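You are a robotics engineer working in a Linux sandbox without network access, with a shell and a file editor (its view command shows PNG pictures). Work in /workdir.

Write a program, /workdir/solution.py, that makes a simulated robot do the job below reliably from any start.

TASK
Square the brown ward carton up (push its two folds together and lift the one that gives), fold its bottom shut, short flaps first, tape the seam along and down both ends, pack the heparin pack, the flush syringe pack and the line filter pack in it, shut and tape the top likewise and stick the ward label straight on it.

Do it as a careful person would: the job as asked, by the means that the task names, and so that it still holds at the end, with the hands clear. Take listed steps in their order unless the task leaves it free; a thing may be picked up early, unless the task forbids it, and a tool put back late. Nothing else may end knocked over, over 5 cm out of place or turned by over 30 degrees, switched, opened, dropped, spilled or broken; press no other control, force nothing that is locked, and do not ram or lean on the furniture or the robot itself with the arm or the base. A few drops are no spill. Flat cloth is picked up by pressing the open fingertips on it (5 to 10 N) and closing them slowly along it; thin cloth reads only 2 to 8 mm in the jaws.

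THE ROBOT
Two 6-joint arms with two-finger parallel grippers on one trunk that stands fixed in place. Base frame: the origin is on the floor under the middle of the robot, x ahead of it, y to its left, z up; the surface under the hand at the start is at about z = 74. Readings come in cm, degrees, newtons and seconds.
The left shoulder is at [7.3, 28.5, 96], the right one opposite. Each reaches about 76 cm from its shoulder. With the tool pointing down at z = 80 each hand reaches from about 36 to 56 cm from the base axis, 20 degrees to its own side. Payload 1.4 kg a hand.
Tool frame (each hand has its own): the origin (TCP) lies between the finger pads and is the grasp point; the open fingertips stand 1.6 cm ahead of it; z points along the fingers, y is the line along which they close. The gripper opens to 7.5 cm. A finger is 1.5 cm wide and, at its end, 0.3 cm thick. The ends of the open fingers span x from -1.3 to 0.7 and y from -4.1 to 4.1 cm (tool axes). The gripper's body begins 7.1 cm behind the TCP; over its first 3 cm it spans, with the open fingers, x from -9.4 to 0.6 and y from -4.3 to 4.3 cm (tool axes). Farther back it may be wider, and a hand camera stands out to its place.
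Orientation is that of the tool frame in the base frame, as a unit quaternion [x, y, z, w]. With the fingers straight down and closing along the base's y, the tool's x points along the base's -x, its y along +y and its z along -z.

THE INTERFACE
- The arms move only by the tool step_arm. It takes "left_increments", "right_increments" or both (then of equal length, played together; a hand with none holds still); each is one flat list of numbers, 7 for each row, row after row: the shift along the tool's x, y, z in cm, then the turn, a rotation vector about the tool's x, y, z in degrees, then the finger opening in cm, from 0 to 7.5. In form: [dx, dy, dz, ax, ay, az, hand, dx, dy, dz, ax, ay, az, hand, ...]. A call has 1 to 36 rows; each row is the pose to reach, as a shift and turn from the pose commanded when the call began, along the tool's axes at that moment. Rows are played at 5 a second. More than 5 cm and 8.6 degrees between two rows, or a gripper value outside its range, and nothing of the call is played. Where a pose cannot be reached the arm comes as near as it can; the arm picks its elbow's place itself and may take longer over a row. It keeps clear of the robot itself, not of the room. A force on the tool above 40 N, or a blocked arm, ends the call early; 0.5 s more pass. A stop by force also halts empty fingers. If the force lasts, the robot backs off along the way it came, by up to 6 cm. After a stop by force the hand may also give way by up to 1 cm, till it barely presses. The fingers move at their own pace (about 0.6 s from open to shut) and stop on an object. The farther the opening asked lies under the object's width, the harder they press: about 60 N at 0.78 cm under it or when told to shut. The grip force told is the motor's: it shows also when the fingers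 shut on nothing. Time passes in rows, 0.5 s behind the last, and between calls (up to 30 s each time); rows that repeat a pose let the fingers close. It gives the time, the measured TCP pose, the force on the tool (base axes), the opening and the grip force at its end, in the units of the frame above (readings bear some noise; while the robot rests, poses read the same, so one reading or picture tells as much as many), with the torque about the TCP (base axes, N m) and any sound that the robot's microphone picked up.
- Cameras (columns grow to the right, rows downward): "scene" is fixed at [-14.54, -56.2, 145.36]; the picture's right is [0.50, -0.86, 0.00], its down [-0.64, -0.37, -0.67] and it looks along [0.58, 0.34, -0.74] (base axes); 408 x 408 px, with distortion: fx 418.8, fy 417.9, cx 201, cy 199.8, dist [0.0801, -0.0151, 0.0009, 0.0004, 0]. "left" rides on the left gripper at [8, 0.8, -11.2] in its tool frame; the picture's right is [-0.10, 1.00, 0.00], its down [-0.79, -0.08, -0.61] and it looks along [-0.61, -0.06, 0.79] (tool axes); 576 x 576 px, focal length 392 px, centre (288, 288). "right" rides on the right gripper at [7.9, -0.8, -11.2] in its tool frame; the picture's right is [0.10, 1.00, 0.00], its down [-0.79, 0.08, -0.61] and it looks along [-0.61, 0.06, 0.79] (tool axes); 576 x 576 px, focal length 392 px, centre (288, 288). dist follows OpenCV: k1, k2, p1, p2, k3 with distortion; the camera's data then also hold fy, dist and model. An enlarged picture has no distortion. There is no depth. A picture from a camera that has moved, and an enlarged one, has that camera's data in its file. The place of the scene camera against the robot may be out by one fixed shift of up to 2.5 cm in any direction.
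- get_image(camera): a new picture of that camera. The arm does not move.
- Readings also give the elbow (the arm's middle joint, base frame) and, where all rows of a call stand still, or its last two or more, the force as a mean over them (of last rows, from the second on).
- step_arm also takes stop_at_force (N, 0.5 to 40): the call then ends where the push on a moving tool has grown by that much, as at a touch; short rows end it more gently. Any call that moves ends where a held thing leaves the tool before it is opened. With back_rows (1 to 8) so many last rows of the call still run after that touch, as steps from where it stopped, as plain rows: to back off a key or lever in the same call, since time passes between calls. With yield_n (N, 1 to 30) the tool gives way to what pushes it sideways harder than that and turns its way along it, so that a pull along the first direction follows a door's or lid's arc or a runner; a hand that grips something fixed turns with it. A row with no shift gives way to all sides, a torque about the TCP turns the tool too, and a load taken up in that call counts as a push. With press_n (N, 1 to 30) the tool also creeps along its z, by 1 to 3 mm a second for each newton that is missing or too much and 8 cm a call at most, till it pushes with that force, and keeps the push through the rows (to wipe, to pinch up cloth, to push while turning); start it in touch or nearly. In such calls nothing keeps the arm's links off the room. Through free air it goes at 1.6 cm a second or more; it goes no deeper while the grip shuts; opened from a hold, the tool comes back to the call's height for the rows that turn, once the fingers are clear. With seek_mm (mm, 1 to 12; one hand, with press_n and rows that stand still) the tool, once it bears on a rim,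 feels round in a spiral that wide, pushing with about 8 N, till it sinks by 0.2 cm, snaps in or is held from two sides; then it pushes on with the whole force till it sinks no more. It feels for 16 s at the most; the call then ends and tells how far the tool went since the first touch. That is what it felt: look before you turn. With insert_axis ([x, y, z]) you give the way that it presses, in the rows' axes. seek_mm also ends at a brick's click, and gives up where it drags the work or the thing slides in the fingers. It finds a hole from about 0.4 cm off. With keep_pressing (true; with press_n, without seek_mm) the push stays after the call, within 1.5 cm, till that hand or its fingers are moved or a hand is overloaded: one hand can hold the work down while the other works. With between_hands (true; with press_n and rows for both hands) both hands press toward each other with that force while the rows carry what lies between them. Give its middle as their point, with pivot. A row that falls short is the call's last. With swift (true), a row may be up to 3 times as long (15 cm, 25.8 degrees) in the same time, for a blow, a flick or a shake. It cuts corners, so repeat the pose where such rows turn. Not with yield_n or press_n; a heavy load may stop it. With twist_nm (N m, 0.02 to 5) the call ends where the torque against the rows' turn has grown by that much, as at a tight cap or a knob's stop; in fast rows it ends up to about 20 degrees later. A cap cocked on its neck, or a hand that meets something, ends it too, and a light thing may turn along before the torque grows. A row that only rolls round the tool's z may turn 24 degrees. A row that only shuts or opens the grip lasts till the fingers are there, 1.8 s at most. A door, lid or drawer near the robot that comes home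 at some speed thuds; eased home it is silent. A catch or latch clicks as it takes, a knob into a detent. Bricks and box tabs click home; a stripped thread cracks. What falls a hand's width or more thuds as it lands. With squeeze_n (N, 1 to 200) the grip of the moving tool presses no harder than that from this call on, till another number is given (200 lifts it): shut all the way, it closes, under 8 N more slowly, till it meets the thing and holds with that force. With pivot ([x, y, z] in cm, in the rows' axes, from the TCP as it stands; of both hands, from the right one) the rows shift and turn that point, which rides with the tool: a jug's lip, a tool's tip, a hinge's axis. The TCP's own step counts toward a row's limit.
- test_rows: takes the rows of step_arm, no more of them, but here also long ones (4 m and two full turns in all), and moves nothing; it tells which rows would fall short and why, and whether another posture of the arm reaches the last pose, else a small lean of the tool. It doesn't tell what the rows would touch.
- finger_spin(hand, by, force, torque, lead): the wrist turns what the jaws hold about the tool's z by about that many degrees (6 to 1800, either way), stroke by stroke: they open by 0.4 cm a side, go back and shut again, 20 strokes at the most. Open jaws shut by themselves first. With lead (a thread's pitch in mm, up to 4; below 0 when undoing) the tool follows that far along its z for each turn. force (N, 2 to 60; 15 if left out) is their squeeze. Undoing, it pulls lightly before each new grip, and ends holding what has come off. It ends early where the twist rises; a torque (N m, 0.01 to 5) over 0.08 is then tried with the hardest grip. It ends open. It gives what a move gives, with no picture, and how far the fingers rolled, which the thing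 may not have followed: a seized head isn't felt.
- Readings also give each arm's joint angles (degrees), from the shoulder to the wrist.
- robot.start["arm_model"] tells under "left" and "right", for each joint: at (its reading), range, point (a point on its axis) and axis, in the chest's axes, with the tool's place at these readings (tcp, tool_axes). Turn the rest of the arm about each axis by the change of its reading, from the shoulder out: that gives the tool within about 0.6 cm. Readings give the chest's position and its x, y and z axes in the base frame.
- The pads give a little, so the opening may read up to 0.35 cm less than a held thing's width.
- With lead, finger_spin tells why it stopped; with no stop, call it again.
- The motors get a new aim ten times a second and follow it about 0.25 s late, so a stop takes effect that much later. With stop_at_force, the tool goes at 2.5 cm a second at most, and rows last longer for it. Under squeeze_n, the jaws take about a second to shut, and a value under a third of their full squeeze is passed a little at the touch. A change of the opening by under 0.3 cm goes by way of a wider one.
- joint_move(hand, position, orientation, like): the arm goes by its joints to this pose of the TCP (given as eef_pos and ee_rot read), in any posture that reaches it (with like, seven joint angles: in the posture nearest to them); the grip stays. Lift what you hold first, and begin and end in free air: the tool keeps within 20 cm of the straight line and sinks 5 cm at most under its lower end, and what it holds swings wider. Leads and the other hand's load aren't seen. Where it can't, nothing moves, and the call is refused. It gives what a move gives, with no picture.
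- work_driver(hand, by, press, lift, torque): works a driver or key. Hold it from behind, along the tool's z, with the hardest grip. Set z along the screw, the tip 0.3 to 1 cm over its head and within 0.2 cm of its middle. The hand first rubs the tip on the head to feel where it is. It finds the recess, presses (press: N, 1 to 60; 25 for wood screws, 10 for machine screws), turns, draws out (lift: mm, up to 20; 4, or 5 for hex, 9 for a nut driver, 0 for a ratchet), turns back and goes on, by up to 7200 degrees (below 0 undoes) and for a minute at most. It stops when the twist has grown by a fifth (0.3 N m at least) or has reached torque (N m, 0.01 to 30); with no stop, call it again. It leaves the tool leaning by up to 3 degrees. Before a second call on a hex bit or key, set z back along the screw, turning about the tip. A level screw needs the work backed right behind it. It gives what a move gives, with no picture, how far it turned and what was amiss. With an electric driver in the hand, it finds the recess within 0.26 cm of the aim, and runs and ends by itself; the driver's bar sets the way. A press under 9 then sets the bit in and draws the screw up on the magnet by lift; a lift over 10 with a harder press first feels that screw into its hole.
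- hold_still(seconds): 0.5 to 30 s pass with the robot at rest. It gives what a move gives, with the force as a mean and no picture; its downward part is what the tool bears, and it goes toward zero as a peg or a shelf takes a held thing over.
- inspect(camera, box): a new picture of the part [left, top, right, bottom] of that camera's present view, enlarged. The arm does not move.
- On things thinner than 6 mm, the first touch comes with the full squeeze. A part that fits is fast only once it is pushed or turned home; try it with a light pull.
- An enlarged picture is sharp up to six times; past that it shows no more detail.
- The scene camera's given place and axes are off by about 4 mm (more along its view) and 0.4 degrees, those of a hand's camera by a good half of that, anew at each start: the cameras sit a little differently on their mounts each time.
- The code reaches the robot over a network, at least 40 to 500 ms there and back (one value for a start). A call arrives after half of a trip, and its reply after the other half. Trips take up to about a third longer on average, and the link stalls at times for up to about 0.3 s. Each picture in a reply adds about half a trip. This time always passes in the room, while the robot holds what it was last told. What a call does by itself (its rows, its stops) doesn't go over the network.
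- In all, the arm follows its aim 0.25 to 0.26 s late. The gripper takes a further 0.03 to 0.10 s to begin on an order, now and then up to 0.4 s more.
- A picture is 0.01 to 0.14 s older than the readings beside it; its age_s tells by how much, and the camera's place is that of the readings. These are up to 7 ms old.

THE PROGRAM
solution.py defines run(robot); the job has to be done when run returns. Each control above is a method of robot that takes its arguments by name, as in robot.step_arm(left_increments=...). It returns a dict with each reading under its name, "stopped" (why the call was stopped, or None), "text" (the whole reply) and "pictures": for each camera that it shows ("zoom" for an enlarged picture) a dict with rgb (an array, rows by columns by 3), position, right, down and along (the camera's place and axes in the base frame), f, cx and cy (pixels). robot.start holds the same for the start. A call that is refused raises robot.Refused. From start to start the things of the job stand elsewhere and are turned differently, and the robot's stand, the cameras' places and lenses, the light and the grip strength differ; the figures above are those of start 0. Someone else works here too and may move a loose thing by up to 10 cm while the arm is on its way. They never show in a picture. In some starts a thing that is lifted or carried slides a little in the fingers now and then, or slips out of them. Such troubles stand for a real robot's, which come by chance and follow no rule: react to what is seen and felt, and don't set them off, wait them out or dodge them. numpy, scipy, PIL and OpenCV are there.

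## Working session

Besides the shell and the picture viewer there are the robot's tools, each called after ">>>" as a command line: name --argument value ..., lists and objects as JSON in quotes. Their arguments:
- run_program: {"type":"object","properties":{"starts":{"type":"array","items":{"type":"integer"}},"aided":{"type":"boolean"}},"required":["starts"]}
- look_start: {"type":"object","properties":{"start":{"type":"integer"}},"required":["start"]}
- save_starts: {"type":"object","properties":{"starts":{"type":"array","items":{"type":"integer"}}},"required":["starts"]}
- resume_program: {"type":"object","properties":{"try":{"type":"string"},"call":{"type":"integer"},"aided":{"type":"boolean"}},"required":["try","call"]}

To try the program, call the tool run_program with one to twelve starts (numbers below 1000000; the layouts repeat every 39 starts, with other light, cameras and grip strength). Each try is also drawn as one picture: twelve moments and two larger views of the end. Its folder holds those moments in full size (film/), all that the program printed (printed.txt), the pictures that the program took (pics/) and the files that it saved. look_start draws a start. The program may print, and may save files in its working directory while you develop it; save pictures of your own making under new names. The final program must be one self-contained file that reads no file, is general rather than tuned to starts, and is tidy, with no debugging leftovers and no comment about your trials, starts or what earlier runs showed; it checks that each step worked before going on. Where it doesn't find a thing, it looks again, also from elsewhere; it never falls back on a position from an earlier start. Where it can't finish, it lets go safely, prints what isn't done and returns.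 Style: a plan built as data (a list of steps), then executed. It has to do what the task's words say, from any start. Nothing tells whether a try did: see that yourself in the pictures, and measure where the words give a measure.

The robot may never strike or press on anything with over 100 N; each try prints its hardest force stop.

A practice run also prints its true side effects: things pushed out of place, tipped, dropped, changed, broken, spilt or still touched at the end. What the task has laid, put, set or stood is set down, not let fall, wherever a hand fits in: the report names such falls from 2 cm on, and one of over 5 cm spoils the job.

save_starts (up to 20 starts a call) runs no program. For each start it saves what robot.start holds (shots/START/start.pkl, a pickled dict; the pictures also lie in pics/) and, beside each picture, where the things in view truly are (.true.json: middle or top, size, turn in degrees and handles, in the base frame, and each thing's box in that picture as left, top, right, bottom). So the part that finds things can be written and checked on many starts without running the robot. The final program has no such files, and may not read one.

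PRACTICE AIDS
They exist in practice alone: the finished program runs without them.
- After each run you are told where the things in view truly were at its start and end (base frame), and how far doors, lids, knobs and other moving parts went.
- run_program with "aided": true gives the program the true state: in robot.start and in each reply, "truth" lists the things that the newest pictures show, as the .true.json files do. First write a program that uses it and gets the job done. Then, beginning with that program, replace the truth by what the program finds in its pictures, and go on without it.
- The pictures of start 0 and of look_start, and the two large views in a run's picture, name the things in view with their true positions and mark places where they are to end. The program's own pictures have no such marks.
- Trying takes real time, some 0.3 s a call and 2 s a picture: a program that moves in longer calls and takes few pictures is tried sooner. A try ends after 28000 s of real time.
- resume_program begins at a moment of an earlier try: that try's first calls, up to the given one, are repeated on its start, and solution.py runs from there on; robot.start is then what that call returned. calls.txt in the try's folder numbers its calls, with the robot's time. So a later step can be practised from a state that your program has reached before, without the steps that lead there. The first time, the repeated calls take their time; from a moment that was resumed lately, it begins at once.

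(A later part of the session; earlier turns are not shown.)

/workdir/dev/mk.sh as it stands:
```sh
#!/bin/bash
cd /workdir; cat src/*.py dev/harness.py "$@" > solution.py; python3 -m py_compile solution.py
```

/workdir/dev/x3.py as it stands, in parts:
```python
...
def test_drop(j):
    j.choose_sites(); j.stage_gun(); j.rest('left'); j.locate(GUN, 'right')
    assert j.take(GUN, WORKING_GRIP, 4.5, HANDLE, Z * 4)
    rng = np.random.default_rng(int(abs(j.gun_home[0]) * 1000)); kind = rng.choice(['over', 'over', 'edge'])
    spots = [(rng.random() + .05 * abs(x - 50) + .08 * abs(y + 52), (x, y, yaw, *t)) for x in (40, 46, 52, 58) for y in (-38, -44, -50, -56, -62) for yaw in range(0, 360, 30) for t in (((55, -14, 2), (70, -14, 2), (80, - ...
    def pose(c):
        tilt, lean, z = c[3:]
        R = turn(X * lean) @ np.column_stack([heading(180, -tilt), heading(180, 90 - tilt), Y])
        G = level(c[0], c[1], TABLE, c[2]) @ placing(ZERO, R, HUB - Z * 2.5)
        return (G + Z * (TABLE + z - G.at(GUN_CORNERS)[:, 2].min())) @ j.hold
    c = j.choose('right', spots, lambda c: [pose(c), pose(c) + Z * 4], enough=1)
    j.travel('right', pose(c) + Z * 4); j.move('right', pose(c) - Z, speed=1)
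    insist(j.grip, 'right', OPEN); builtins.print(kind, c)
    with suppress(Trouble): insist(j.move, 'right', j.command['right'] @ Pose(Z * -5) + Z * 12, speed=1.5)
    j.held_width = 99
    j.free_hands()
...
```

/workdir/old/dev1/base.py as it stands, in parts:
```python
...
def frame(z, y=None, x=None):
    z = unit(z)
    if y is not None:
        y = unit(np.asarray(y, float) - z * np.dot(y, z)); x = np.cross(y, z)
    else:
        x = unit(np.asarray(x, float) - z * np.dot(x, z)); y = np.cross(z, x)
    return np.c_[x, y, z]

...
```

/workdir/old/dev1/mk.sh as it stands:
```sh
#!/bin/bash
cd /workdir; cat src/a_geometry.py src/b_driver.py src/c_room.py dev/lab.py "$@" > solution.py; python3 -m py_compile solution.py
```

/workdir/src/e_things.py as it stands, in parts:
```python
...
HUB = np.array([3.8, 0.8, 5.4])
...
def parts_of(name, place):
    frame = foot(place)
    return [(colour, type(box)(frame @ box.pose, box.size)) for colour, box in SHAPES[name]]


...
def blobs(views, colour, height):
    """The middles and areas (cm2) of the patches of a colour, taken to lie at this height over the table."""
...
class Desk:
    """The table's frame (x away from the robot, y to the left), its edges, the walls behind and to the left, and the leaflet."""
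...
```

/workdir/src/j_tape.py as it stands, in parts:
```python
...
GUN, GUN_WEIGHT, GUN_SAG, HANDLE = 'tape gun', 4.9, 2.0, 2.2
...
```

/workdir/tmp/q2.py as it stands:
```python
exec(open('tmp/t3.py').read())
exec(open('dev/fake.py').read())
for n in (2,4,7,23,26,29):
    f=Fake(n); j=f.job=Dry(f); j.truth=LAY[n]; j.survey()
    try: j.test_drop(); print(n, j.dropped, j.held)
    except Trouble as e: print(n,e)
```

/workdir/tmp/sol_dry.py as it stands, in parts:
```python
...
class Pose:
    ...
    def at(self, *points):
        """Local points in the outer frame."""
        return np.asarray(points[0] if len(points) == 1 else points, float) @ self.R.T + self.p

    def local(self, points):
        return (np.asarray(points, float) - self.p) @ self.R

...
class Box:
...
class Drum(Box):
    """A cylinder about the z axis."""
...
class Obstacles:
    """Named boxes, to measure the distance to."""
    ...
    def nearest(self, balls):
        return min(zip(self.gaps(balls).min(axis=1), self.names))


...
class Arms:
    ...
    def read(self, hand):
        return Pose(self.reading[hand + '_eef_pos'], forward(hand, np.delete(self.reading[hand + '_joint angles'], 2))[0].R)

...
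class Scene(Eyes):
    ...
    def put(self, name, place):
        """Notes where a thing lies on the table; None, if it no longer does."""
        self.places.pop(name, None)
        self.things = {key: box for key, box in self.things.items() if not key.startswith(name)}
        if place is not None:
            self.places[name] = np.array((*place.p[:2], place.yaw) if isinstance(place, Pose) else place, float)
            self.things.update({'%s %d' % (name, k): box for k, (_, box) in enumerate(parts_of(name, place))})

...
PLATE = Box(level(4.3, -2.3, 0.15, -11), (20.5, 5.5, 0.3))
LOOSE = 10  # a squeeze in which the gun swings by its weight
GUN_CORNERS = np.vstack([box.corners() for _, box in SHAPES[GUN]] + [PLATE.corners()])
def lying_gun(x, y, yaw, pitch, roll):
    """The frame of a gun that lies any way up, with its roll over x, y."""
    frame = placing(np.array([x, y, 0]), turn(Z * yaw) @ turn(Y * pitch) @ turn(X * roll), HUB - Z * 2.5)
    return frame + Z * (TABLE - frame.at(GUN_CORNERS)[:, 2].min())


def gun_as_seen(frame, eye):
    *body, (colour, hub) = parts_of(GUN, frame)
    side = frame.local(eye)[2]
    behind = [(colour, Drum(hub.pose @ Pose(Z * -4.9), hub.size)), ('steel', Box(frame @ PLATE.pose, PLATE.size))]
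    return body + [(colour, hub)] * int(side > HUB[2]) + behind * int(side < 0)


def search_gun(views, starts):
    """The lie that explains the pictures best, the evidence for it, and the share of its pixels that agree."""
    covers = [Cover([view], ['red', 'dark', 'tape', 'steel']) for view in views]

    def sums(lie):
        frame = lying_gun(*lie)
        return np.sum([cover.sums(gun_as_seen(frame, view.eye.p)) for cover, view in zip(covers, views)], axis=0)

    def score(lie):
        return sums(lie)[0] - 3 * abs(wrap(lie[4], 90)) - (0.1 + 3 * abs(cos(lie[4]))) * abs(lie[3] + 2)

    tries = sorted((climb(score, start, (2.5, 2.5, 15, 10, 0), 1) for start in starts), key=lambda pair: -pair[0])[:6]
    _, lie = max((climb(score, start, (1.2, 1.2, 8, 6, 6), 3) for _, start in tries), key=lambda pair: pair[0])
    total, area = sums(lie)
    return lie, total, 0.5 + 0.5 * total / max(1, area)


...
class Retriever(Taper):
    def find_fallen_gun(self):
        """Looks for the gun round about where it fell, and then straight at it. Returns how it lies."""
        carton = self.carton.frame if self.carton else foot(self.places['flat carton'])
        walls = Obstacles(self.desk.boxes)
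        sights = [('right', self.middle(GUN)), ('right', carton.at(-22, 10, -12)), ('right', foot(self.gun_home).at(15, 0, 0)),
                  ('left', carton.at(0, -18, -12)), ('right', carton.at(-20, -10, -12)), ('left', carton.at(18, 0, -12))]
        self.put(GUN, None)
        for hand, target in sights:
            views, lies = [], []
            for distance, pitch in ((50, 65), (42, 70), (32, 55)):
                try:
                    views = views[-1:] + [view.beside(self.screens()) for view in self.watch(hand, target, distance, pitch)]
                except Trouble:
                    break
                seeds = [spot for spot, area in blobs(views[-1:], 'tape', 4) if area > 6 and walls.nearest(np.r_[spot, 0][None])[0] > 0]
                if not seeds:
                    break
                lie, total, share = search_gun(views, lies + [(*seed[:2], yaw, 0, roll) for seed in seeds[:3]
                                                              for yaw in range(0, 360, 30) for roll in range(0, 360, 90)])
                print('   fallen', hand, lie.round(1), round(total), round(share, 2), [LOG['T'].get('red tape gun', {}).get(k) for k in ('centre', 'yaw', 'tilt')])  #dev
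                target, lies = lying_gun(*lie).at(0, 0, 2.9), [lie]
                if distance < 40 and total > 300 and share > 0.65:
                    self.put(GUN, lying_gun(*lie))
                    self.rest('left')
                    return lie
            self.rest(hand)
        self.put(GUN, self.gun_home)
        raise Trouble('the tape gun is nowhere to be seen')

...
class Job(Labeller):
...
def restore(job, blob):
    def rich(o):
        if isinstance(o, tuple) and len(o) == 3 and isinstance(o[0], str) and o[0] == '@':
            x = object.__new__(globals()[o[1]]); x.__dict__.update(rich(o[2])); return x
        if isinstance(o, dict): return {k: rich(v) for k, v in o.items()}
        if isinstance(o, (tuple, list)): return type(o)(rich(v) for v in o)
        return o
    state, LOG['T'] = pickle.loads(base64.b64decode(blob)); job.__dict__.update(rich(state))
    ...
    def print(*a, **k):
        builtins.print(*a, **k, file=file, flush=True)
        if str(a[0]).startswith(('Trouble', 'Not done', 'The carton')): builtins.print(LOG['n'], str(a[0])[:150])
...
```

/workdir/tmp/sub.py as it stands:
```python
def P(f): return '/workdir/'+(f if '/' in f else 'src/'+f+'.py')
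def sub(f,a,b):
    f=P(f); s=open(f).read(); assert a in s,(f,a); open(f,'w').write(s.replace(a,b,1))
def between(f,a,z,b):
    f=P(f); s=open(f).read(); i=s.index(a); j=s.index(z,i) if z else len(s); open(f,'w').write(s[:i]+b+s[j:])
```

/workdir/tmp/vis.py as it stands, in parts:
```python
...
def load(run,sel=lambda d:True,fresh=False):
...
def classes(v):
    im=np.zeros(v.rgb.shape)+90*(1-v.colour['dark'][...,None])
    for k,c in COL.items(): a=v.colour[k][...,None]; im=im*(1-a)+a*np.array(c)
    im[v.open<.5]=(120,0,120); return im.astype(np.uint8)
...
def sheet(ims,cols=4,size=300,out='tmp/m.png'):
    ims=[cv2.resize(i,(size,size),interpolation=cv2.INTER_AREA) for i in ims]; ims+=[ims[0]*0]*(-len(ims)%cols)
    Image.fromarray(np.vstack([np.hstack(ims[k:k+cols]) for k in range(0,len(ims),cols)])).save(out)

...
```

```bash
cd /workdir && cat tmp/env.py | head -5; cat > tmp/q3.py <<'E'
exec(open('/workdir/tmp/vis.py').read())
class J: pass
run='runs/098_start31'; j=J(); restore(j,base64.b64encode(open(glob.glob(run+'/state_*_1.pkl')[0],'rb').read()))
V=load(run,lambda d:d['step']=='retrieve'); W=Obstacles(j.desk.boxes)
for v in V:
    B=[(s.round(),round(a),round(W.nearest(np.r_[s,0][None])[0],1)) for s,a in blobs([v],'tape',4) if a>3]
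    g=v.T['red tape gun']
    seeds=[s for s,a,d in B if a>6]
    r=seeds and search_gun([v],[(*seed[:2], yaw, 0, roll) for seed in seeds[:2] for yaw in range(0, 360, 30) for roll in range(0, 360, 90)])
    print(v.rec['file'][-13:],g['centre'],g['yaw'],B[:4],r and (r[0].round(),round(r[1]),round(r[2],2)))
E
OMP_NUM_THREADS=1 python3 tmp/q3.py
```

```text
import sys,pickle,os
os.chdir('/workdir')
import glob as _g
exec(''.join(open(f).read() for f in sorted(_g.glob('src/*.py'))))
np.set_printoptions(precision=2, suppress=True, linewidth=190)Traceback (most recent call last):
  File "/workdir/tmp/q3.py", line 3, in <module>
    run='runs/098_start31'; j=J(); restore(j,base64.b64encode(open(glob.glob(run+'/state_*_1.pkl')[0],'rb').read()))
                                   ^^^^^^^
NameError: name 'restore' is not defined
```

```bash
cd /workdir && cat > tmp/q3.py <<'E'
exec(open('/workdir/tmp/vis.py').read())
run='runs/098_start31'
V=load(run,lambda d:d['step']=='retrieve'); S=load(run)[:8]; W=Obstacles(Desk(S,V[0].rec['job'][0]['flat carton']).boxes)
for v in V:
    B=[(s.round()[:2].tolist(),round(a),round(float(W.nearest(np.r_[s,0][None])[0]),1)) for s,a in blobs([v],'tape',4) if a>3]
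    g=v.T['red tape gun']
    seeds=[s for s,a,d in B if a>6]
    r=seeds and search_gun([v],[(*seed[:2], yaw, 0, roll) for seed in seeds[:2] for yaw in range(0, 360, 30) for roll in range(0, 360, 90)])
    print(v.rec['file'][-13:],g['centre'],g['yaw'],B[:4],r and (r[0].round(),round(r[1]),round(float(r[2]),2)))
sheet([classes(v) for v in V[:3]]+[classes(V[4])],4,300)
E
OMP_NUM_THREADS=1 python3 tmp/q3.py
```

```text
041_right.png [54.0, -40.4, 82.7] 13.0 [([60.0, -42.0], 41, 7.3), ([52.0, -42.0], 28, 12.7), ([78.0, -67.0], 25, -4.0), ([46.0, -65.0], 22, 0.9)] (array([ 52., -42., 167., -13., 270.]), 49, 0.57)
043_right.png [54.0, -40.4, 82.7] 13.0 [([55.0, -42.0], 52, 10.9), ([74.0, -67.0], 22, -2.0), ([48.0, -63.0], 12, 0.8), ([62.0, -37.0], 8, 9.3)] (array([ 90., -72., 150., -37., 270.]), 0, 0.5)
046_right.png [58.3, -39.6, 82.2] 16.0 [([87.0, -78.0], 82, -4.0), ([60.0, -41.0], 71, 8.0), ([72.0, -35.0], 13, 6.3), ([61.0, -52.0], 12, -0.4)] (array([ 67., -44., 189.,   0.,   3.]), 104, 0.56)
053_right.png [58.3, -39.6, 82.2] 16.0 [([47.0, -65.0], 26, 0.3), ([-6.0, -68.0], 5, 45.5)] (array([ 62., -98., 135.,  -2., 270.]), 0, 0.5)
/057_left.png [51.1, -41.8, 79.2] 17.0 [([70.0, -56.0], 829, -7.3), ([46.0, -77.0], 26, 1.0)] (array([ 57., -45.,  34., -20., 270.]), 470, 0.9)
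/063_left.png [51.1, -41.8, 79.2] 17.0 [] []
069_right.png [51.1, -41.8, 79.2] 17.0 [([44.0, -67.0], 11, 1.1), ([-6.0, -68.0], 8, 46.1), ([-25.0, -78.0], 3, 63.2)] (array([ -7., -82., 315.,  53.,  90.]), 79, 0.77)
072_right.png [51.1, -41.8, 79.2] 17.0 [([-45.0, -102.0], 12, 60.6), ([-27.0, -80.0], 6, 62.9)] (array([ -52., -128.,  112.,   -3.,    0.]), 38, 0.74)
078_right.png [51.1, -41.8, 79.2] 17.0 [([47.0, -65.0], 26, 0.3), ([-6.0, -68.0], 5, 45.8)] (array([ 62., -55., 330.,  -2.,  90.]), 0, 0.5)
/082_left.png [51.1, -41.8, 79.2] 17.0 [([70.0, -56.0], 836, -6.9), ([46.0, -77.0], 30, 1.0)] (array([ 57., -45.,  28., -18., 272.]), 488, 0.9)
/088_left.png [51.1, -41.8, 79.2] 17.0 [] []
```

View /workdir/tmp/m.png

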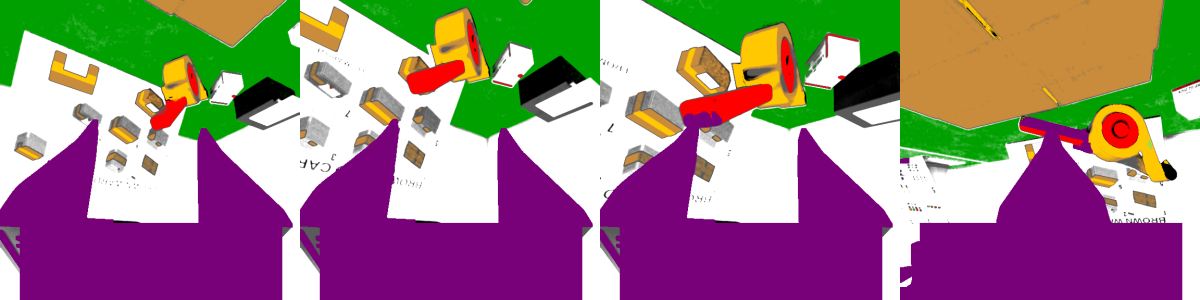

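```bash
cd /workdir && cat > tmp/q3.py <<'E'
exec(open('/workdir/tmp/vis.py').read())
import time
for run in ['runs/098_start%d'%k for k in (31,2,5,23,26)]:
  V=load(run,lambda d:d['step']=='retrieve'); S=load(run)[:8]; W=Obstacles(Desk(S,V[0].rec['job'][0]['flat carton']).boxes)
  for v in V[:3]+V[4:5]*('31' in run):
    B=[(s.round()[:2].tolist(),round(a),round(float(W.nearest(np.r_[s,0][None])[0]),1)) for s,a in blobs([v],'tape',6) if a>3]
    g=v.T['red tape gun']; t=time.time()
    seeds=[s for s,a,d in B if a>6 and d>0]
    r=seeds and search_gun([v],[(*seed[:2], yaw, *tilt) for seed in seeds[:3] for yaw in range(0, 360, 30) for tilt in ((0,0),(0,180),(-10,90),(35,90),(-10,270),(35,270))])
    print(v.rec['file'][-13:],g['centre'],g['yaw'],B[:2],r and (r[0].round(),lying_gun(*r[0]).at(0,0,2.9).round(),round(r[1]),round(float(r[2]),2)),round(time.time()-t))
E
OMP_NUM_THREADS=1 python3 tmp/q3.py; grep -h "fallen" runs/098_start{2,5,23,26}/log.txt | cut -c1-200 | grep " 90\]"
```

```text
041_right.png [54.0, -40.4, 82.7] 13.0 [([57.0, -42.0], 36, 9.9), ([50.0, -42.0], 25, 15.0)] (array([ 52., -42., 167., -13., 270.]), array([ 56., -43.,  79.]), 49, 0.57) 6
043_right.png [54.0, -40.4, 82.7] 13.0 [([53.0, -42.0], 45, 12.9), ([72.0, -65.0], 20, -0.8)] (array([ 37., -71., -30.,  -2.,  90.]), array([ 34., -69.,  81.]), 0, 0.5) 5
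046_right.png [58.3, -39.6, 82.2] 16.0 [([82.0, -74.0], 66, -6.0), ([57.0, -41.0], 57, 10.7)] (array([ 60., -40.,  16.,  34., 268.]), array([ 58., -40.,  82.]), 371, 0.66) 5
/057_left.png [51.1, -41.8, 79.2] 17.0 [([64.0, -49.0], 605, 0.8), ([43.0, -67.0], 19, 2.0)] (array([ 57., -45.,  30., -18., 270.]), array([ 54., -47.,  79.]), 483, 0.9) 2
060_right.png [45.1, -44.0, 82.7] 27.0 [([46.0, -43.0], 104, 11.9), ([76.0, -54.0], 24, -1.4)] (array([ 46., -43.,  22.,  46., 266.]), array([ 44., -44.,  84.]), 382, 0.78) 4
062_right.png [45.1, -44.0, 82.7] 27.0 [([47.0, -44.0], 70, 10.9), ([73.0, -54.0], 24, -3.3)] (array([ 36., -46.,  -1.,  25., 270.]), array([ 32., -46.,  82.]), 340, 0.99) 4
065_right.png [36.1, -48.7, 79.3] 27.0 [([46.0, -48.0], 186, 9.1), ([90.0, -57.0], 78, 1.7)] (array([ 39., -47., 381.,   2., 273.]), array([ 35., -49.,  80.]), 1763, 0.98) 5
062_right.png [42.3, -53.5, 78.6] -146.0 [([40.0, -58.0], 97, 4.4), ([85.0, -53.0], 19, -0.2)] (array([ 39., -56., 210., -10.,  90.]), array([ 42., -54.,  79.]), 782, 0.92) 1
064_right.png [42.3, -53.5, 78.6] -146.0 [([38.0, -57.0], 119, 5.7), ([53.0, -54.0], 20, -1.3)] (array([ 40., -56., 213.,  -7.,  90.]), array([ 43., -54.,  79.]), 755, 0.83) 2
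067_right.png [42.3, -53.5, 78.6] -146.0 [([38.0, -57.0], 126, 6.2), ([53.0, -54.0], 24, -0.7)] (array([ 39., -55., 208., -10.,  88.]), array([ 42., -53.,  80.]), 1227, 0.82) 1
056_right.png [51.9, -37.3, 82.7] 15.0 [([56.0, -38.0], 36, 3.0), ([49.0, -38.0], 27, 6.8)] (array([ 53., -38.,   2.,  45., 270.]), array([ 51., -38.,  83.]), 98, 0.64) 4
059_right.png [51.9, -37.3, 82.7] 15.0 [([52.0, -38.0], 50, 5.3), ([55.0, -63.0], 18, -1.0)] (array([ 54., -37.,  10.,  45., 270.]), array([ 52., -37.,  83.]), 85, 0.58) 3
062_right.png [51.9, -37.3, 82.7] 15.0 [([56.0, -39.0], 44, 2.8), ([61.0, -67.0], 26, 5.0)] (array([ 54., -37.,  11.,  45., 264.]), array([ 51., -37.,  83.]), 468, 0.72) 4
058_right.png [45.8, -41.4, 82.7] 46.0 [([48.0, -38.0], 117, 12.1), ([83.0, -53.0], 19, -2.0)] (array([ 47., -39.,  48.,  44., 270.]), array([ 46., -41.,  83.]), 349, 0.71) 1
060_right.png [45.8, -41.4, 82.7] 46.0 [([48.0, -38.0], 89, 11.9), ([78.0, -53.0], 15, -2.8)] (array([ 48., -39.,  52.,  42., 270.]), array([ 46., -41.,  83.]), 461, 0.69) 1
063_right.png [45.8, -41.4, 82.7] 46.0 [([47.0, -39.0], 129, 11.7), ([90.0, -56.0], 34, -6.0)] (array([ 47., -42., -15.,  30., 270.]), array([ 44., -41.,  82.]), 228, 0.68) 2
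   fallen right [ 50.4 -48.4 180.  -10.    0. ] 120 0.61 [[45.1, -44.0, 82.7], 27.0, 90]
   fallen right [ 48.9 -47.6  94.   -5.5   3. ] 287 0.57 [[45.1, -44.0, 82.7], 27.0, 90]
   fallen right [ 39.3 -47.5  23.   -1.5 270. ] 1712 0.82 [[36.1, -48.7, 79.3], 27.0, 90]
   fallen right [ 39.1 -55.6 211.   -9.   90. ] 795 0.94 [[42.3, -53.5, 78.6], -146.0, 90]
   fallen right [ 39.1 -55.6 211.   -9.   90. ] 1529 0.87 [[42.3, -53.5, 78.6], -146.0, 90]
   fallen right [ 39.3 -55.8 211.   -8.5  90. ] 2037 0.84 [[42.3, -53.5, 78.6], -146.0, 90]
   fallen right [ 29.6 -61.4 214.   -7.   90. ] 1582 0.84 [[32.3, -59.5, 78.6], -146.0, 90]
   fallen right [ 29.6 -61.6 214.   -7.5  90. ] 2082 0.85 [[32.3, -59.5, 78.6], -146.0, 90]
   fallen right [ 53.4 -37.9  -2.   43.  270. ] 90 0.65 [[51.9, -37.3, 82.7], 15.0, 90]
   fallen right [ 53.1 -37.6   2.   46.  268.5] 174 0.61 [[51.9, -37.3, 82.7], 15.0, 90]
   fallen right [ 53.4 -37.6   6.   46.  270. ] 439 0.64 [[51.9, -37.3, 82.7], 15.0, 90]
   fallen right [ 73.9 -53.8 -30.   -1.5  90. ] 0 0.5 [[51.9, -37.3, 82.7], 15.0, 90]
   fallen left [ 56.8 -48.3 120.   14.5 270. ] 14 0.91 [[51.9, -37.3, 82.7], 15.0, 90]
   fallen left [ 55.3 -37.7  60.   41.5 282. ] 730 0.81 [[51.9, -37.3, 82.7], 15.0, 90]
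   fallen left [ 55.3 -37.7  60.   41.5 282. ] 1746 0.85 [[51.9, -37.3, 82.7], 15.0, 90]
   fallen right [ 50.2 -38.6  17.  -17.5 268.5] 1092 0.81 [[46.1, -39.6, 78.9], 20.0, 90]
   fallen right [ 50.8 -38.6  17.  -17.5 268.5] 1390 0.82 [[46.1, -39.6, 78.9], 20.0, 90]
   fallen right [ 39.4 -44.3  15.  -13.  268.5] 1388 0.87 [[35.5, -45.4, 78.9], 20.0, 90]
   fallen right [ 39.4 -44.3  15.  -16.  270. ] 1747 0.84 [[35.5, -45.4, 78.9], 20.0, 90]
   fallen right [ 44.9 -41.6 165.  -20.  270. ] 99 0.61 [[45.8, -41.4, 82.7], 46.0, 90]
   fallen right [ 46.3 -39.3 399.   50.  261. ] 856 0.72 [[45.8, -41.4, 82.7], 46.0, 90]
   fallen right [ 46.3 -39.6 399.   50.  261. ] 875 0.69 [[45.8, -41.4, 82.7], 46.0, 90]
```

```bash
cd /workdir && cat > tmp/e1.py <<'E'
from sub import *
between('j_upright','def gun_as_seen','\n\ndef search_gun','''def gun_as_seen(frame, eye):
    """The gun's parts that face the eye, the nearer ones last."""
    *body, (colour, hub) = parts_of(GUN, frame)
    along, _, side = frame.local(eye)
    behind = [(colour, Drum(hub.pose @ Pose(Z * -4.9), hub.size)), ('steel', Box(frame @ PLATE.pose, PLATE.size))]
    return (body if along > 0 else body[1:] + body[:1]) + [(colour, hub)] * int(side > HUB[2]) + behind * int(side < 0)
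''')
sub('j_upright',"LOOSE = 10 ","LIES = [(0, 0), (0, 180), (-10, 90), (-10, 270), (40, 270)]  # the pitch and roll in which it may come to rest\nLOOSE = 10 ")
sub('j_upright',"blobs(views[-1:], 'tape', 4)","blobs(views[-1:], 'tape', 6)")
between('j_upright',"                lie, total, share = search_gun(views, lies","                print('   fallen'",
"""                lie, total, share = search_gun(views, lies + [(*seed[:2], yaw, *rest) for seed in seeds[:3] for yaw in range(0, 360, 30) for rest in LIES])
""")
sub('j_upright',"""                if distance < 40 and total > 300 and share > 0.65:
                    self.put(GUN, lying_gun(*lie))
""","""                self.put(GUN, lying_gun(*lie) if total > 80 and share > 0.65 else None)
                if distance < 40 and total > 300 and share > 0.65:
""")
E
PYTHONPATH=tmp python3 tmp/e1.py; sed -i 's/((0,0),(0,180),(-10,90),(35,90),(-10,270),(35,270))/LIES/' tmp/q3.py; OMP_NUM_THREADS=1 python3 tmp/q3.py | sed 's/\[(.*)\] (//' 
```

```text
041_right.png [54.0, -40.4, 82.7] 13.0 array([ 57., -43., 351.,  40., 270.]), array([ 55., -42.,  82.]), 129, 0.77) 4
043_right.png [54.0, -40.4, 82.7] 13.0 array([ 57., -43., 349.,  42., 270.]), array([ 55., -43.,  83.]), 111, 0.63) 3
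046_right.png [58.3, -39.6, 82.2] 16.0 array([ 62., -41.,   0.,  30., 270.]), array([ 59., -41.,  82.]), 316, 0.69) 3
/057_left.png [51.1, -41.8, 79.2] 17.0 array([ 56., -44.,  34., -20., 272.]), array([ 53., -46.,  79.]), 480, 0.9) 2
060_right.png [45.1, -44.0, 82.7] 27.0 array([ 48., -47., -15.,  42., 270.]), array([ 46., -46.,  83.]), 189, 0.8) 3
062_right.png [45.1, -44.0, 82.7] 27.0 array([ 47., -43.,  41.,  40., 273.]), array([ 45., -44.,  82.]), 453, 0.63) 3
065_right.png [36.1, -48.7, 79.3] 27.0 array([ 39., -48.,  26.,  -6., 270.]), array([ 36., -49.,  80.]), 1719, 0.94) 4
062_right.png [42.3, -53.5, 78.6] -146.0 array([ 39., -56., 210., -10.,  90.]), array([ 42., -54.,  79.]), 782, 0.92) 1
064_right.png [42.3, -53.5, 78.6] -146.0 array([ 40., -56., 214.,  -6.,  93.]), array([ 43., -54.,  79.]), 754, 0.83) 2
067_right.png [42.3, -53.5, 78.6] -146.0 array([ 39., -55., 208., -10.,  88.]), array([ 42., -53.,  80.]), 1227, 0.82) 1
056_right.png [51.9, -37.3, 82.7] 15.0 array([ 53., -37.,   8.,  46., 270.]), array([ 51., -38.,  84.]), 176, 0.73) 4
059_right.png [51.9, -37.3, 82.7] 15.0 array([ 57., -39., 351.,  40., 270.]), array([ 54., -39.,  82.]), 93, 0.66) 3
062_right.png [51.9, -37.3, 82.7] 15.0 array([ 54., -38.,   6.,  44., 270.]), array([ 52., -38.,  83.]), 533, 0.77) 3
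058_right.png [45.8, -41.4, 82.7] 46.0 array([ 47., -39.,  48.,  46., 270.]), array([ 45., -41.,  84.]), 395, 0.75) 1
060_right.png [45.8, -41.4, 82.7] 46.0 array([ 48., -39.,  52.,  43., 270.]), array([ 46., -41.,  83.]), 536, 0.73) 1
063_right.png [45.8, -41.4, 82.7] 46.0 array([ 49., -43., 146.,  12., 256.]), array([ 52., -46.,  81.]), 292, 0.68) 1
```

```bash
cd /workdir && cat > tmp/e1.py <<'E'
from sub import *
sub('dev/x3.py',"((55, -14, 2), (70, -14, 2), (80, -12, 2))","((66, -28, 2), (66, -24, 2))")
sub('dev/x3.py',"['over', 'over', 'edge']","['over']")
sub('dev/x3.py',"for x in (40, 46, 52, 58)","for x in (40, 46, 52, 58, 64)")
sub('dev/x3.py',"range(0, 360, 30) for t","range(0, 360, 15) for t")
E
PYTHONPATH=tmp python3 tmp/e1.py; dev/mk.sh dev/x3.py; sed -i 's/(2,4,7,23,26,29)/(2,26,27,29,34,36,18)/' tmp/q2.py; OMP_NUM_THREADS=1 timeout 300 python3 tmp/q2.py 2>&1 | grep -v "^   " | tail -20
```

```text
over (52, -44, 135, 66, -24, 2)
2 None None
over (46, -50, 120, 66, -24, 2)
26 None None
over (52, -50, 75, 66, -28, 2)
27 None None
over (52, -50, 135, 66, -24, 2)
29 None None
over (46, -44, 60, 66, -24, 2)
34 None None
over (46, -50, 120, 66, -24, 2)
36 None None
over (52, -50, 135, 66, -24, 2)
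18 None None
```

>>> run_program --starts '[26,27,29,34]' --aided true

```text
start 26: the program ran to its end; ended at 422 s after 190 calls; force stops 0; side effects: none; picture: runs/099_start26/film.png
truly, at the start (base frame, cm): brown ward carton middle [44.0, -22.0, 74.2], turned -142.0 degrees; heparin pack middle [56.4, 9.6, 76.1], turned -4.0 degrees; brown ward carton inside top [41.1, -18.3, 81.8], turned -142.0 degrees; flush syringe pack middle [66.0, 2.4, 75.8], turned 68.0 degrees; line filter pack middle [52.4, -2.7, 76.0], turned 129.0 degrees; ward label middle [77.3, -9.2, 81.5], turned -148.0 degrees; brown ward carton back wall middle [32.1, -31.1, 75.1], turned to 178.0 degrees (shut 90.0, open 0.0); brown ward carton back bottom flap middle [26.6, -23.9, 75.1], turned to 0.0 degrees (shut 90.0, open 0.0); brown ward carton back top flap middle [37.7, -38.4, 75.1], turned to 0.0 degrees (shut 90.0, open 0.0); brown ward carton front bottom flap middle [38.4, -14.8, 74.2], turned to 0.0 degrees (shut 90.0, open 0.0); brown ward carton left wall middle [46.8, -19.8, 74.8], turned to 2.0 degrees (shut 90.0, open 0.0); brown ward carton left bottom flap middle [41.4, -12.9, 74.8], turned to 0.0 degrees (shut 90.0, open 0.0); brown ward carton front top flap middle [49.6, -29.2, 74.2], turned to 0.0 degrees (shut 90.0, open 0.0); brown ward carton left top flap middle [52.1, -26.8, 74.8], turned to 0.0 degrees (shut 90.0, open 0.0); red tape gun middle [16.4, -50.6, 76.9], turned -22.0 degrees; carton leaflet middle [62.9, -54.7, 87.3], turned -147.0 degrees
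truly, at the end (base frame, cm): heparin pack middle [56.4, 9.6, 76.1], turned -4.0 degrees; brown ward carton inside top [41.0, -10.6, 81.8], turned -169.0 degrees; flush syringe pack middle [66.0, 2.4, 75.8], turned 68.0 degrees; line filter pack middle [53.3, -1.7, 76.0], turned 116.0 degrees; ward label middle [77.3, -9.2, 81.5], turned -148.0 degrees; red tape gun middle [31.0, -51.7, 76.9], turned -164.0 degrees; brown ward carton back top flap middle [28.8, -27.0, 75.1], turned to 0.5 degrees (shut 90.0, open 0.0); brown ward carton back wall middle [27.1, -18.1, 75.1], turned to 178.0 degrees (shut 90.0, open 0.0); brown ward carton front top flap middle [43.6, -24.2, 74.2], turned to 0.1 degrees (shut 90.0, open 0.0); brown ward carton left top flap middle [46.9, -23.2, 74.8], turned to 0.0 degrees (shut 90.0, open 0.0); yellow band vial middle [1.8, -62.6, 77.5], turned -105.0 degrees; green band vial middle [12.8, -73.6, 77.5], turned -125.0 degrees; red band vial middle [-3.8, -57.1, 77.5], turned -145.0 degrees; brown ward carton back bottom flap middle [25.4, -9.1, 75.1], turned to 0.0 degrees (shut 90.0, open 0.0); brown ward carton left wall middle [45.3, -14.6, 74.8], turned to 2.0 degrees (shut 90.0, open 0.0); carton leaflet middle [64.2, -56.5, 87.3], turned -144.0 degrees
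truly, parts that move: brown ward carton back wall turns from 90 (shut) to 0 (open) degrees: 178 at the start, 178 to 178 on the way, 178 at the end; brown ward carton back bottom flap turns from 90 (shut) to 0 (open) degrees: 0 at the start, 0 to 0 on the way, 0 at the end; brown ward carton back top flap turns from 90 (shut) to 0 (open) degrees: 0 at the start, 0 to 0.5 on the way, 0.5 at the end; brown ward carton front bottom flap turns from 90 (shut) to 0 (open) degrees: 0 at the start, 0 to 0 on the way, 0 at the end; brown ward carton left wall turns from 90 (shut) to 0 (open) degrees: 2 at the start, 2 to 2 on the way, 2 at the end; brown ward carton left bottom flap turns from 90 (shut) to 0 (open) degrees: 0 at the start, 0 to 0 on the way, 0 at the end; brown ward carton front top flap turns from 90 (shut) to 0 (open) degrees: 0 at the start, 0 to 0.1 on the way, 0.1 at the end; brown ward carton left top flap turns from 90 (shut) to 0 (open) degrees: 0 at the start, 0 to 0 on the way, 0 at the end
over (46, -44, 60, 66, -24, 2)
131 failed the right hand felt nothing where it should have touched
 right 90.0 152 [36.8, -42.3, 82.7] -97.0 90
 right -90.0 169 [36.3, -29.3, 79.2] -79.0 90
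OK 190 [31.0, -51.7, 76.9] -164.0 0

start 27: the program ran to its end; ended at 159 s after 88 calls; force stops 0; side effects: none; picture: runs/099_start27/film.png
truly, at the start (base frame, cm): brown ward carton middle [48.2, -28.9, 74.2], turned -142.0 degrees; heparin pack middle [48.9, -6.4, 76.1], turned -54.0 degrees; brown ward carton inside top [45.3, -25.2, 81.8], turned -142.0 degrees; flush syringe pack middle [58.8, -11.5, 75.8], turned -139.0 degrees; line filter pack middle [62.5, -18.8, 76.0], turned -136.0 degrees; ward label middle [77.5, -25.9, 81.5], turned -135.0 degrees; brown ward carton back bottom flap middle [30.7, -30.9, 75.1], turned to 0.0 degrees (shut 90.0, open 0.0); brown ward carton back wall middle [36.3, -38.1, 75.1], turned to 178.0 degrees (shut 90.0, open 0.0); brown ward carton back top flap middle [41.9, -45.3, 75.1], turned to 0.0 degrees (shut 90.0, open 0.0); brown ward carton front bottom flap middle [42.6, -21.7, 74.2], turned to 0.0 degrees (shut 90.0, open 0.0); brown ward carton left bottom flap middle [45.6, -19.9, 74.8], turned to 0.0 degrees (shut 90.0, open 0.0); brown ward carton left wall middle [51.0, -26.8, 74.8], turned to 2.0 degrees (shut 90.0, open 0.0); brown ward carton front top flap middle [53.8, -36.1, 74.2], turned to 0.0 degrees (shut 90.0, open 0.0); brown ward carton left top flap middle [56.3, -33.7, 74.8], turned to 0.0 degrees (shut 90.0, open 0.0); red tape gun middle [22.2, -58.8, 76.9], turned -48.0 degrees; carton leaflet middle [62.5, -63.4, 87.3], turned -137.0 degrees
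truly, at the end (base frame, cm): brown ward carton middle [47.6, -28.0, 74.6], turned -144.0 degrees; heparin pack middle [48.9, -6.4, 76.1], turned -54.0 degrees; brown ward carton inside top [44.6, -24.4, 82.2], turned -144.0 degrees; flush syringe pack middle [58.8, -11.5, 75.8], turned -139.0 degrees; line filter pack middle [62.5, -18.8, 76.0], turned -136.0 degrees; ward label middle [77.5, -25.9, 81.5], turned -135.0 degrees; brown ward carton back wall middle [35.5, -36.9, 74.9], turned to 178.0 degrees (shut 90.0, open 0.0); brown ward carton back top flap middle [40.9, -44.3, 74.9], turned to 0.5 degrees (shut 90.0, open 0.0); red tape gun middle [43.1, -50.3, 78.0], turned -50.0 degrees; brown ward carton right bottom flap middle [27.5, -31.9, 74.2], turned to 0.0 degrees (shut 90.0, open 0.0); brown ward carton back bottom flap middle [30.1, -29.6, 74.9], turned to 0.0 degrees (shut 90.0, open 0.0); brown ward carton front top flap middle [53.0, -35.4, 74.6], turned to 0.0 degrees (shut 90.0, open 0.0); brown ward carton left wall middle [50.4, -26.0, 75.3], turned to 2.0 degrees (shut 90.0, open 0.0); brown ward carton front bottom flap middle [42.2, -20.7, 74.6], turned to 0.0 degrees (shut 90.0, open 0.0); brown ward carton left top flap middle [55.6, -33.0, 75.3], turned to 0.0 degrees (shut 90.0, open 0.0); brown ward carton left bottom flap middle [45.2, -18.9, 75.3], turned to 0.0 degrees (shut 90.0, open 0.0)
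truly, parts that move: brown ward carton back bottom flap turns from 90 (shut) to 0 (open) degrees: 0 at the start, 0 to 0 on the way, 0 at the end; brown ward carton back wall turns from 90 (shut) to 0 (open) degrees: 178 at the start, 178 to 178 on the way, 178 at the end; brown ward carton back top flap turns from 90 (shut) to 0 (open) degrees: 0 at the start, 0 to 0.5 on the way, 0.5 at the end; brown ward carton front bottom flap turns from 90 (shut) to 0 (open) degrees: 0 at the start, 0 to 0 on the way, 0 at the end; brown ward carton left bottom flap turns from 90 (shut) to 0 (open) degrees: 0 at the start, 0 to 0 on the way, 0 at the end; brown ward carton left wall turns from 90 (shut) to 0 (open) degrees: 2 at the start, 2 to 2 on the way, 2 at the end; brown ward carton front top flap turns from 90 (shut) to 0 (open) degrees: 0 at the start, 0 to 0 on the way, 0 at the end; brown ward carton left top flap turns from 90 (shut) to 0 (open) degrees: 0 at the start, 0 to 0 on the way, 0 at the end
over (52, -50, 75, 66, -28, 2)
OK 88 [43.1, -50.3, 78.0] -50.0 11

start 29: the program ran to its end; ended at 159 s after 70 calls; force stops 0; side effects: none; picture: runs/099_start29/film.png
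truly, at the start (base frame, cm): heparin pack middle [37.8, -8.6, 76.1], turned 130.0 degrees; brown ward carton inside top [32.9, -24.4, 81.8], turned -135.0 degrees; flush syringe pack middle [59.7, -6.7, 75.8], turned -74.0 degrees; line filter pack middle [60.1, -24.3, 76.0], turned 6.0 degrees; ward label middle [70.1, -17.8, 81.5], turned -135.0 degrees; brown ward carton front top flap middle [42.7, -34.2, 74.2], turned to 0.0 degrees (shut 90.0, open 0.0); brown ward carton left top flap middle [44.9, -31.4, 74.8], turned to 0.0 degrees (shut 90.0, open 0.0); brown ward carton left wall middle [38.7, -25.2, 74.8], turned to 2.0 degrees (shut 90.0, open 0.0); brown ward carton back top flap middle [32.1, -44.8, 75.1], turned to 0.0 degrees (shut 90.0, open 0.0); brown ward carton back wall middle [25.6, -38.3, 75.1], turned to 178.0 degrees (shut 90.0, open 0.0); brown ward carton front bottom flap middle [29.7, -21.3, 74.2], turned to 0.0 degrees (shut 90.0, open 0.0); brown ward carton left bottom flap middle [32.5, -19.1, 74.8], turned to 0.0 degrees (shut 90.0, open 0.0); brown ward carton back bottom flap middle [19.1, -31.9, 75.1], turned to 0.0 degrees (shut 90.0, open 0.0); carton leaflet middle [59.1, -61.2, 87.3], turned -135.0 degrees; red tape gun middle [9.5, -59.2, 76.9], turned -35.0 degrees; label feeder middle [72.0, -19.7, 77.7], turned -135.0 degrees
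truly, at the end (base frame, cm): heparin pack middle [37.8, -8.6, 76.1], turned 130.0 degrees; brown ward carton inside top [32.9, -24.4, 81.8], turned -135.0 degrees; flush syringe pack middle [59.7, -6.7, 75.8], turned -74.0 degrees; line filter pack middle [60.1, -24.3, 76.0], turned 6.0 degrees; ward label middle [70.1, -17.8, 81.5], turned -135.0 degrees; red tape gun middle [26.3, -69.1, 76.9], turned -85.0 degrees; brown ward carton back top flap middle [32.1, -44.8, 75.1], turned to 0.1 degrees (shut 90.0, open 0.0); brown ward carton back wall middle [25.6, -38.3, 75.1], turned to 178.0 degrees (shut 90.0, open 0.0); brown ward carton right bottom flap middle [16.9, -34.6, 74.4], turned to -0.0 degrees (shut 90.0, open 0.0); green band vial middle [5.7, -80.7, 77.5], turned -125.0 degrees; brown ward carton back bottom flap middle [19.1, -31.9, 75.1], turned to 0.0 degrees (shut 90.0, open 0.0); brown ward carton front top flap middle [42.7, -34.2, 74.2], turned to 0.0 degrees (shut 90.0, open 0.0); brown ward carton left top flap middle [44.9, -31.4, 74.8], turned to 0.0 degrees (shut 90.0, open 0.0); carton leaflet middle [60.4, -63.0, 87.3], turned -139.0 degrees; brown ward carton left wall middle [38.7, -25.2, 74.8], turned to 2.0 degrees (shut 90.0, open 0.0); brown ward carton front bottom flap middle [29.7, -21.3, 74.2], turned to 0.0 degrees (shut 90.0, open 0.0)
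truly, parts that move: brown ward carton front top flap turns from 90 (shut) to 0 (open) degrees: 0 at the start, 0 to 0 on the way, 0 at the end; brown ward carton left top flap turns from 90 (shut) to 0 (open) degrees: 0 at the start, 0 to 0 on the way, 0 at the end; brown ward carton left wall turns from 90 (shut) to 0 (open) degrees: 2 at the start, 2 to 2 on the way, 2 at the end; brown ward carton back top flap turns from 90 (shut) to 0 (open) degrees: 0 at the start, 0 to 0.1 on the way, 0.1 at the end; brown ward carton back wall turns from 90 (shut) to 0 (open) degrees: 178 at the start, 178 to 178 on the way, 178 at the end; brown ward carton front bottom flap turns from 90 (shut) to 0 (open) degrees: 0 at the start, 0 to 0 on the way, 0 at the end; brown ward carton left bottom flap turns from 90 (shut) to 0 (open) degrees: 0 at the start, 0 to 0 on the way, 0 at the end; brown ward carton back bottom flap turns from 90 (shut) to 0 (open) degrees: 0 at the start, 0 to 0 on the way, 0 at the end
over (52, -50, 105, 66, -24, 2)
 right -90.0 50 [46.2, -43.0, 79.2] 1.0 90
OK 70 [26.3, -69.1, 76.9] -85.0 0

start 34: the program ran to its end; ended at 316 s after 166 calls; force stops 0; side effects: none; picture: runs/099_start34/film.png
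truly, at the start (base frame, cm): heparin pack middle [64.1, 7.2, 76.1], turned -20.0 degrees; brown ward carton inside top [43.0, -18.6, 81.8], turned -121.0 degrees; flush syringe pack middle [47.1, 2.1, 75.8], turned 133.0 degrees; line filter pack middle [63.5, -7.9, 76.0], turned 84.0 degrees; ward label middle [71.5, -17.1, 81.5], turned -122.0 degrees; brown ward carton back bottom flap middle [31.5, -29.2, 75.1], turned to 0.0 degrees (shut 90.0, open 0.0); brown ward carton front bottom flap middle [39.3, -16.3, 74.2], turned to 0.0 degrees (shut 90.0, open 0.0); brown ward carton left bottom flap middle [41.4, -13.5, 74.8], turned to 0.0 degrees (shut 90.0, open 0.0); brown ward carton back wall middle [39.3, -33.9, 75.1], turned to 178.0 degrees (shut 90.0, open 0.0); brown ward carton left wall middle [48.9, -18.1, 74.8], turned to 2.0 degrees (shut 90.0, open 0.0); brown ward carton back top flap middle [47.1, -38.6, 75.1], turned to 0.0 degrees (shut 90.0, open 0.0); brown ward carton front top flap middle [54.9, -25.8, 74.2], turned to 0.0 degrees (shut 90.0, open 0.0); brown ward carton left top flap middle [56.4, -22.6, 74.8], turned to 0.0 degrees (shut 90.0, open 0.0); red tape gun middle [22.7, -50.9, 76.9], turned -19.0 degrees; carton leaflet middle [62.6, -50.6, 87.3], turned -135.0 degrees; label feeder middle [73.7, -18.4, 77.7], turned -122.0 degrees
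truly, at the end (base frame, cm): heparin pack middle [64.1, 7.2, 76.1], turned -20.0 degrees; brown ward carton inside top [43.3, -18.4, 81.8], turned -124.0 degrees; flush syringe pack middle [47.1, 2.1, 75.8], turned 133.0 degrees; line filter pack middle [63.5, -7.9, 76.0], turned 84.0 degrees; ward label middle [71.5, -17.1, 81.5], turned -122.0 degrees; red tape gun middle [18.2, -47.3, 78.9], turned 2.0 degrees; blue band vial middle [3.7, -64.6, 77.5], turned -165.0 degrees; yellow band vial middle [-1.8, -59.0, 77.5], turned -105.0 degrees; brown ward carton right bottom flap middle [29.7, -31.5, 74.4], turned to 0.0 degrees (shut 90.0, open 0.0); green band vial middle [9.2, -70.1, 77.5], turned -125.0 degrees; red band vial middle [-7.3, -53.5, 77.5], turned -145.0 degrees; brown ward carton right wall middle [36.9, -36.4, 74.4], turned to 2.0 degrees (shut 90.0, open 0.0); brown ward carton back bottom flap middle [31.3, -28.3, 75.1], turned to 0.0 degrees (shut 90.0, open 0.0); brown ward carton back wall middle [38.9, -33.4, 75.1], turned to 178.0 degrees (shut 90.0, open 0.0); brown ward carton back top flap middle [46.5, -38.5, 75.1], turned to 0.3 degrees (shut 90.0, open 0.0); green vial adapter middle [-14.4, -61.3, 75.7], turned 45.0 degrees
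truly, parts that move: brown ward carton back bottom flap turns from 90 (shut) to 0 (open) degrees: 0 at the start, 0 to 0 on the way, 0 at the end; brown ward carton front bottom flap turns from 90 (shut) to 0 (open) degrees: 0 at the start, 0 to 0 on the way, -0 at the end; brown ward carton left bottom flap turns from 90 (shut) to 0 (open) degrees: 0 at the start, 0 to 0 on the way, -0 at the end; brown ward carton back wall turns from 90 (shut) to 0 (open) degrees: 178 at the start, 178 to 178 on the way, 178 at the end; brown ward carton left wall turns from 90 (shut) to 0 (open) degrees: 2 at the start, 2 to 2 on the way, 2 at the end; brown ward carton back top flap turns from 90 (shut) to 0 (open) degrees: 0 at the start, 0 to 0.5 on the way, 0.3 at the end; brown ward carton front top flap turns from 90 (shut) to 0 (open) degrees: 0 at the start, 0 to 0.1 on the way, 0.1 at the end; brown ward carton left top flap turns from 90 (shut) to 0 (open) degrees: 0 at the start, 0 to 0 on the way, -0 at the end
over (46, -50, 105, 66, -24, 2)
131 failed the right hand felt nothing where it should have touched
164 failed the right hand felt nothing where it should have touched
```

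```bash
cd /workdir; for s in 26 34; do echo "-- $s"; grep -h "fallen\|righting\|TROUBLE\|!\|take" runs/099_start$s/log.txt | sed 's/\(   touch [-0-9. ]*\)*   fallen/ f/' | grep -B1 "righting\|TROUBLE\|!" | grep -v "^--" | cut -c1-170; done
```

```text
-- 26
 f left [ 49.  -44.2 -60.   41.5 270. ] 886 0.8 [[46.3, -40.0, 82.7], -62.0, 90]
   righting None
 f left [ 40.5 -46.9 118.  -10.   91.5] 1088 0.83 [[36.7, -42.2, 82.7], -95.0, 90]
   righting None
   touch 0.2 0.25 0   touch 0.5 0.44 2   touch 0.8 0.72 1   touch 1.1 1.03 2   touch 1.4 1.22 0   touch 1.7 1.59 1   touch 2.0 1.91 0   touch 2.3 2.26 1   touch 2.6 2.49 
 f left [ 38.6 -43.4 -62.   -7.   90. ] 1026 0.78 [[36.8, -42.3, 82.7], -97.0, 90]
   righting (array([-9.  , -1.75,  2.9 ]), array([ 0.5 , -0.87, -0.  ]), array([ 42.06, -43.52,  77.99]), np.float64(39.38554968702394))
 f right [ 37.6 -32.7 283.  -14.5 274.5] 1013 0.72 [[36.3, -29.3, 79.2], -79.0, 90]
   righting (array([-7.5 , -1.75,  2.9 ]), array([ 0.26,  0.97, -0.  ]), array([ 30.89, -51.07,  77.06]), np.float64(-160.61445031297606))
-- 34
 f right [ 48.5 -43.5  11.   46.  270. ] 973 0.76 [[46.3, -42.5, 83.7], 14.0, 88]
   righting None
 f right [ 42.9 -45.8   6.   -9.  271.5] 1708 0.92 [[38.9, -45.0, 79.6], 14.0, 88]
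   righting None
 f right [ 31.1 -51.2   8.  -19.  270. ] 2164 0.87 [[27.8, -50.9, 78.9], 11.0, 90]
   righting None
 f right [ 21.2 -45.7   0.   -4.  270. ] 1815 0.93 [[18.2, -45.9, 78.9], 12.0, 90]
   righting None
 f right [ 21.5 -48.9 -13.   -4.5 270. ] 1981 0.92 [[18.4, -48.0, 78.9], -3.0, 90]
   righting None
 f right [ 27.3 -49.5 156.  -21.5 120. ] 1618 0.9 [[18.5, -48.3, 78.9], 4.0, 90]
   righting None
   touch 0.2 0.06 0   touch 0.5 0.47 0   touch 0.8 0.68 1   touch 1.1 0.94 1   touch 1.4 1.3 -1   touch 1.7 1.6 0   touch 2.0 1.84 2   touch 2.3 2.16 2   touch 2.6 2.47 1
 f right [ 21.7 -48.8 353.   -4.5 270. ] 2294 0.91 [[18.5, -48.3, 78.9], 4.0, 90]
   righting None
 f right [ 27.  -48.1 158.  -23.  109.5] 1529 0.89 [[18.2, -47.3, 78.9], 2.0, 90]
   righting None
   touch 0.2 0.16 1   touch 0.5 0.49 1   touch 0.8 0.79 0   touch 1.1 1.02 1   touch 1.4 1.35 0   touch 1.7 1.69 1   touch 2.0 1.98 0   touch 2.3 2.24 0   touch 2.6 2.59 
```

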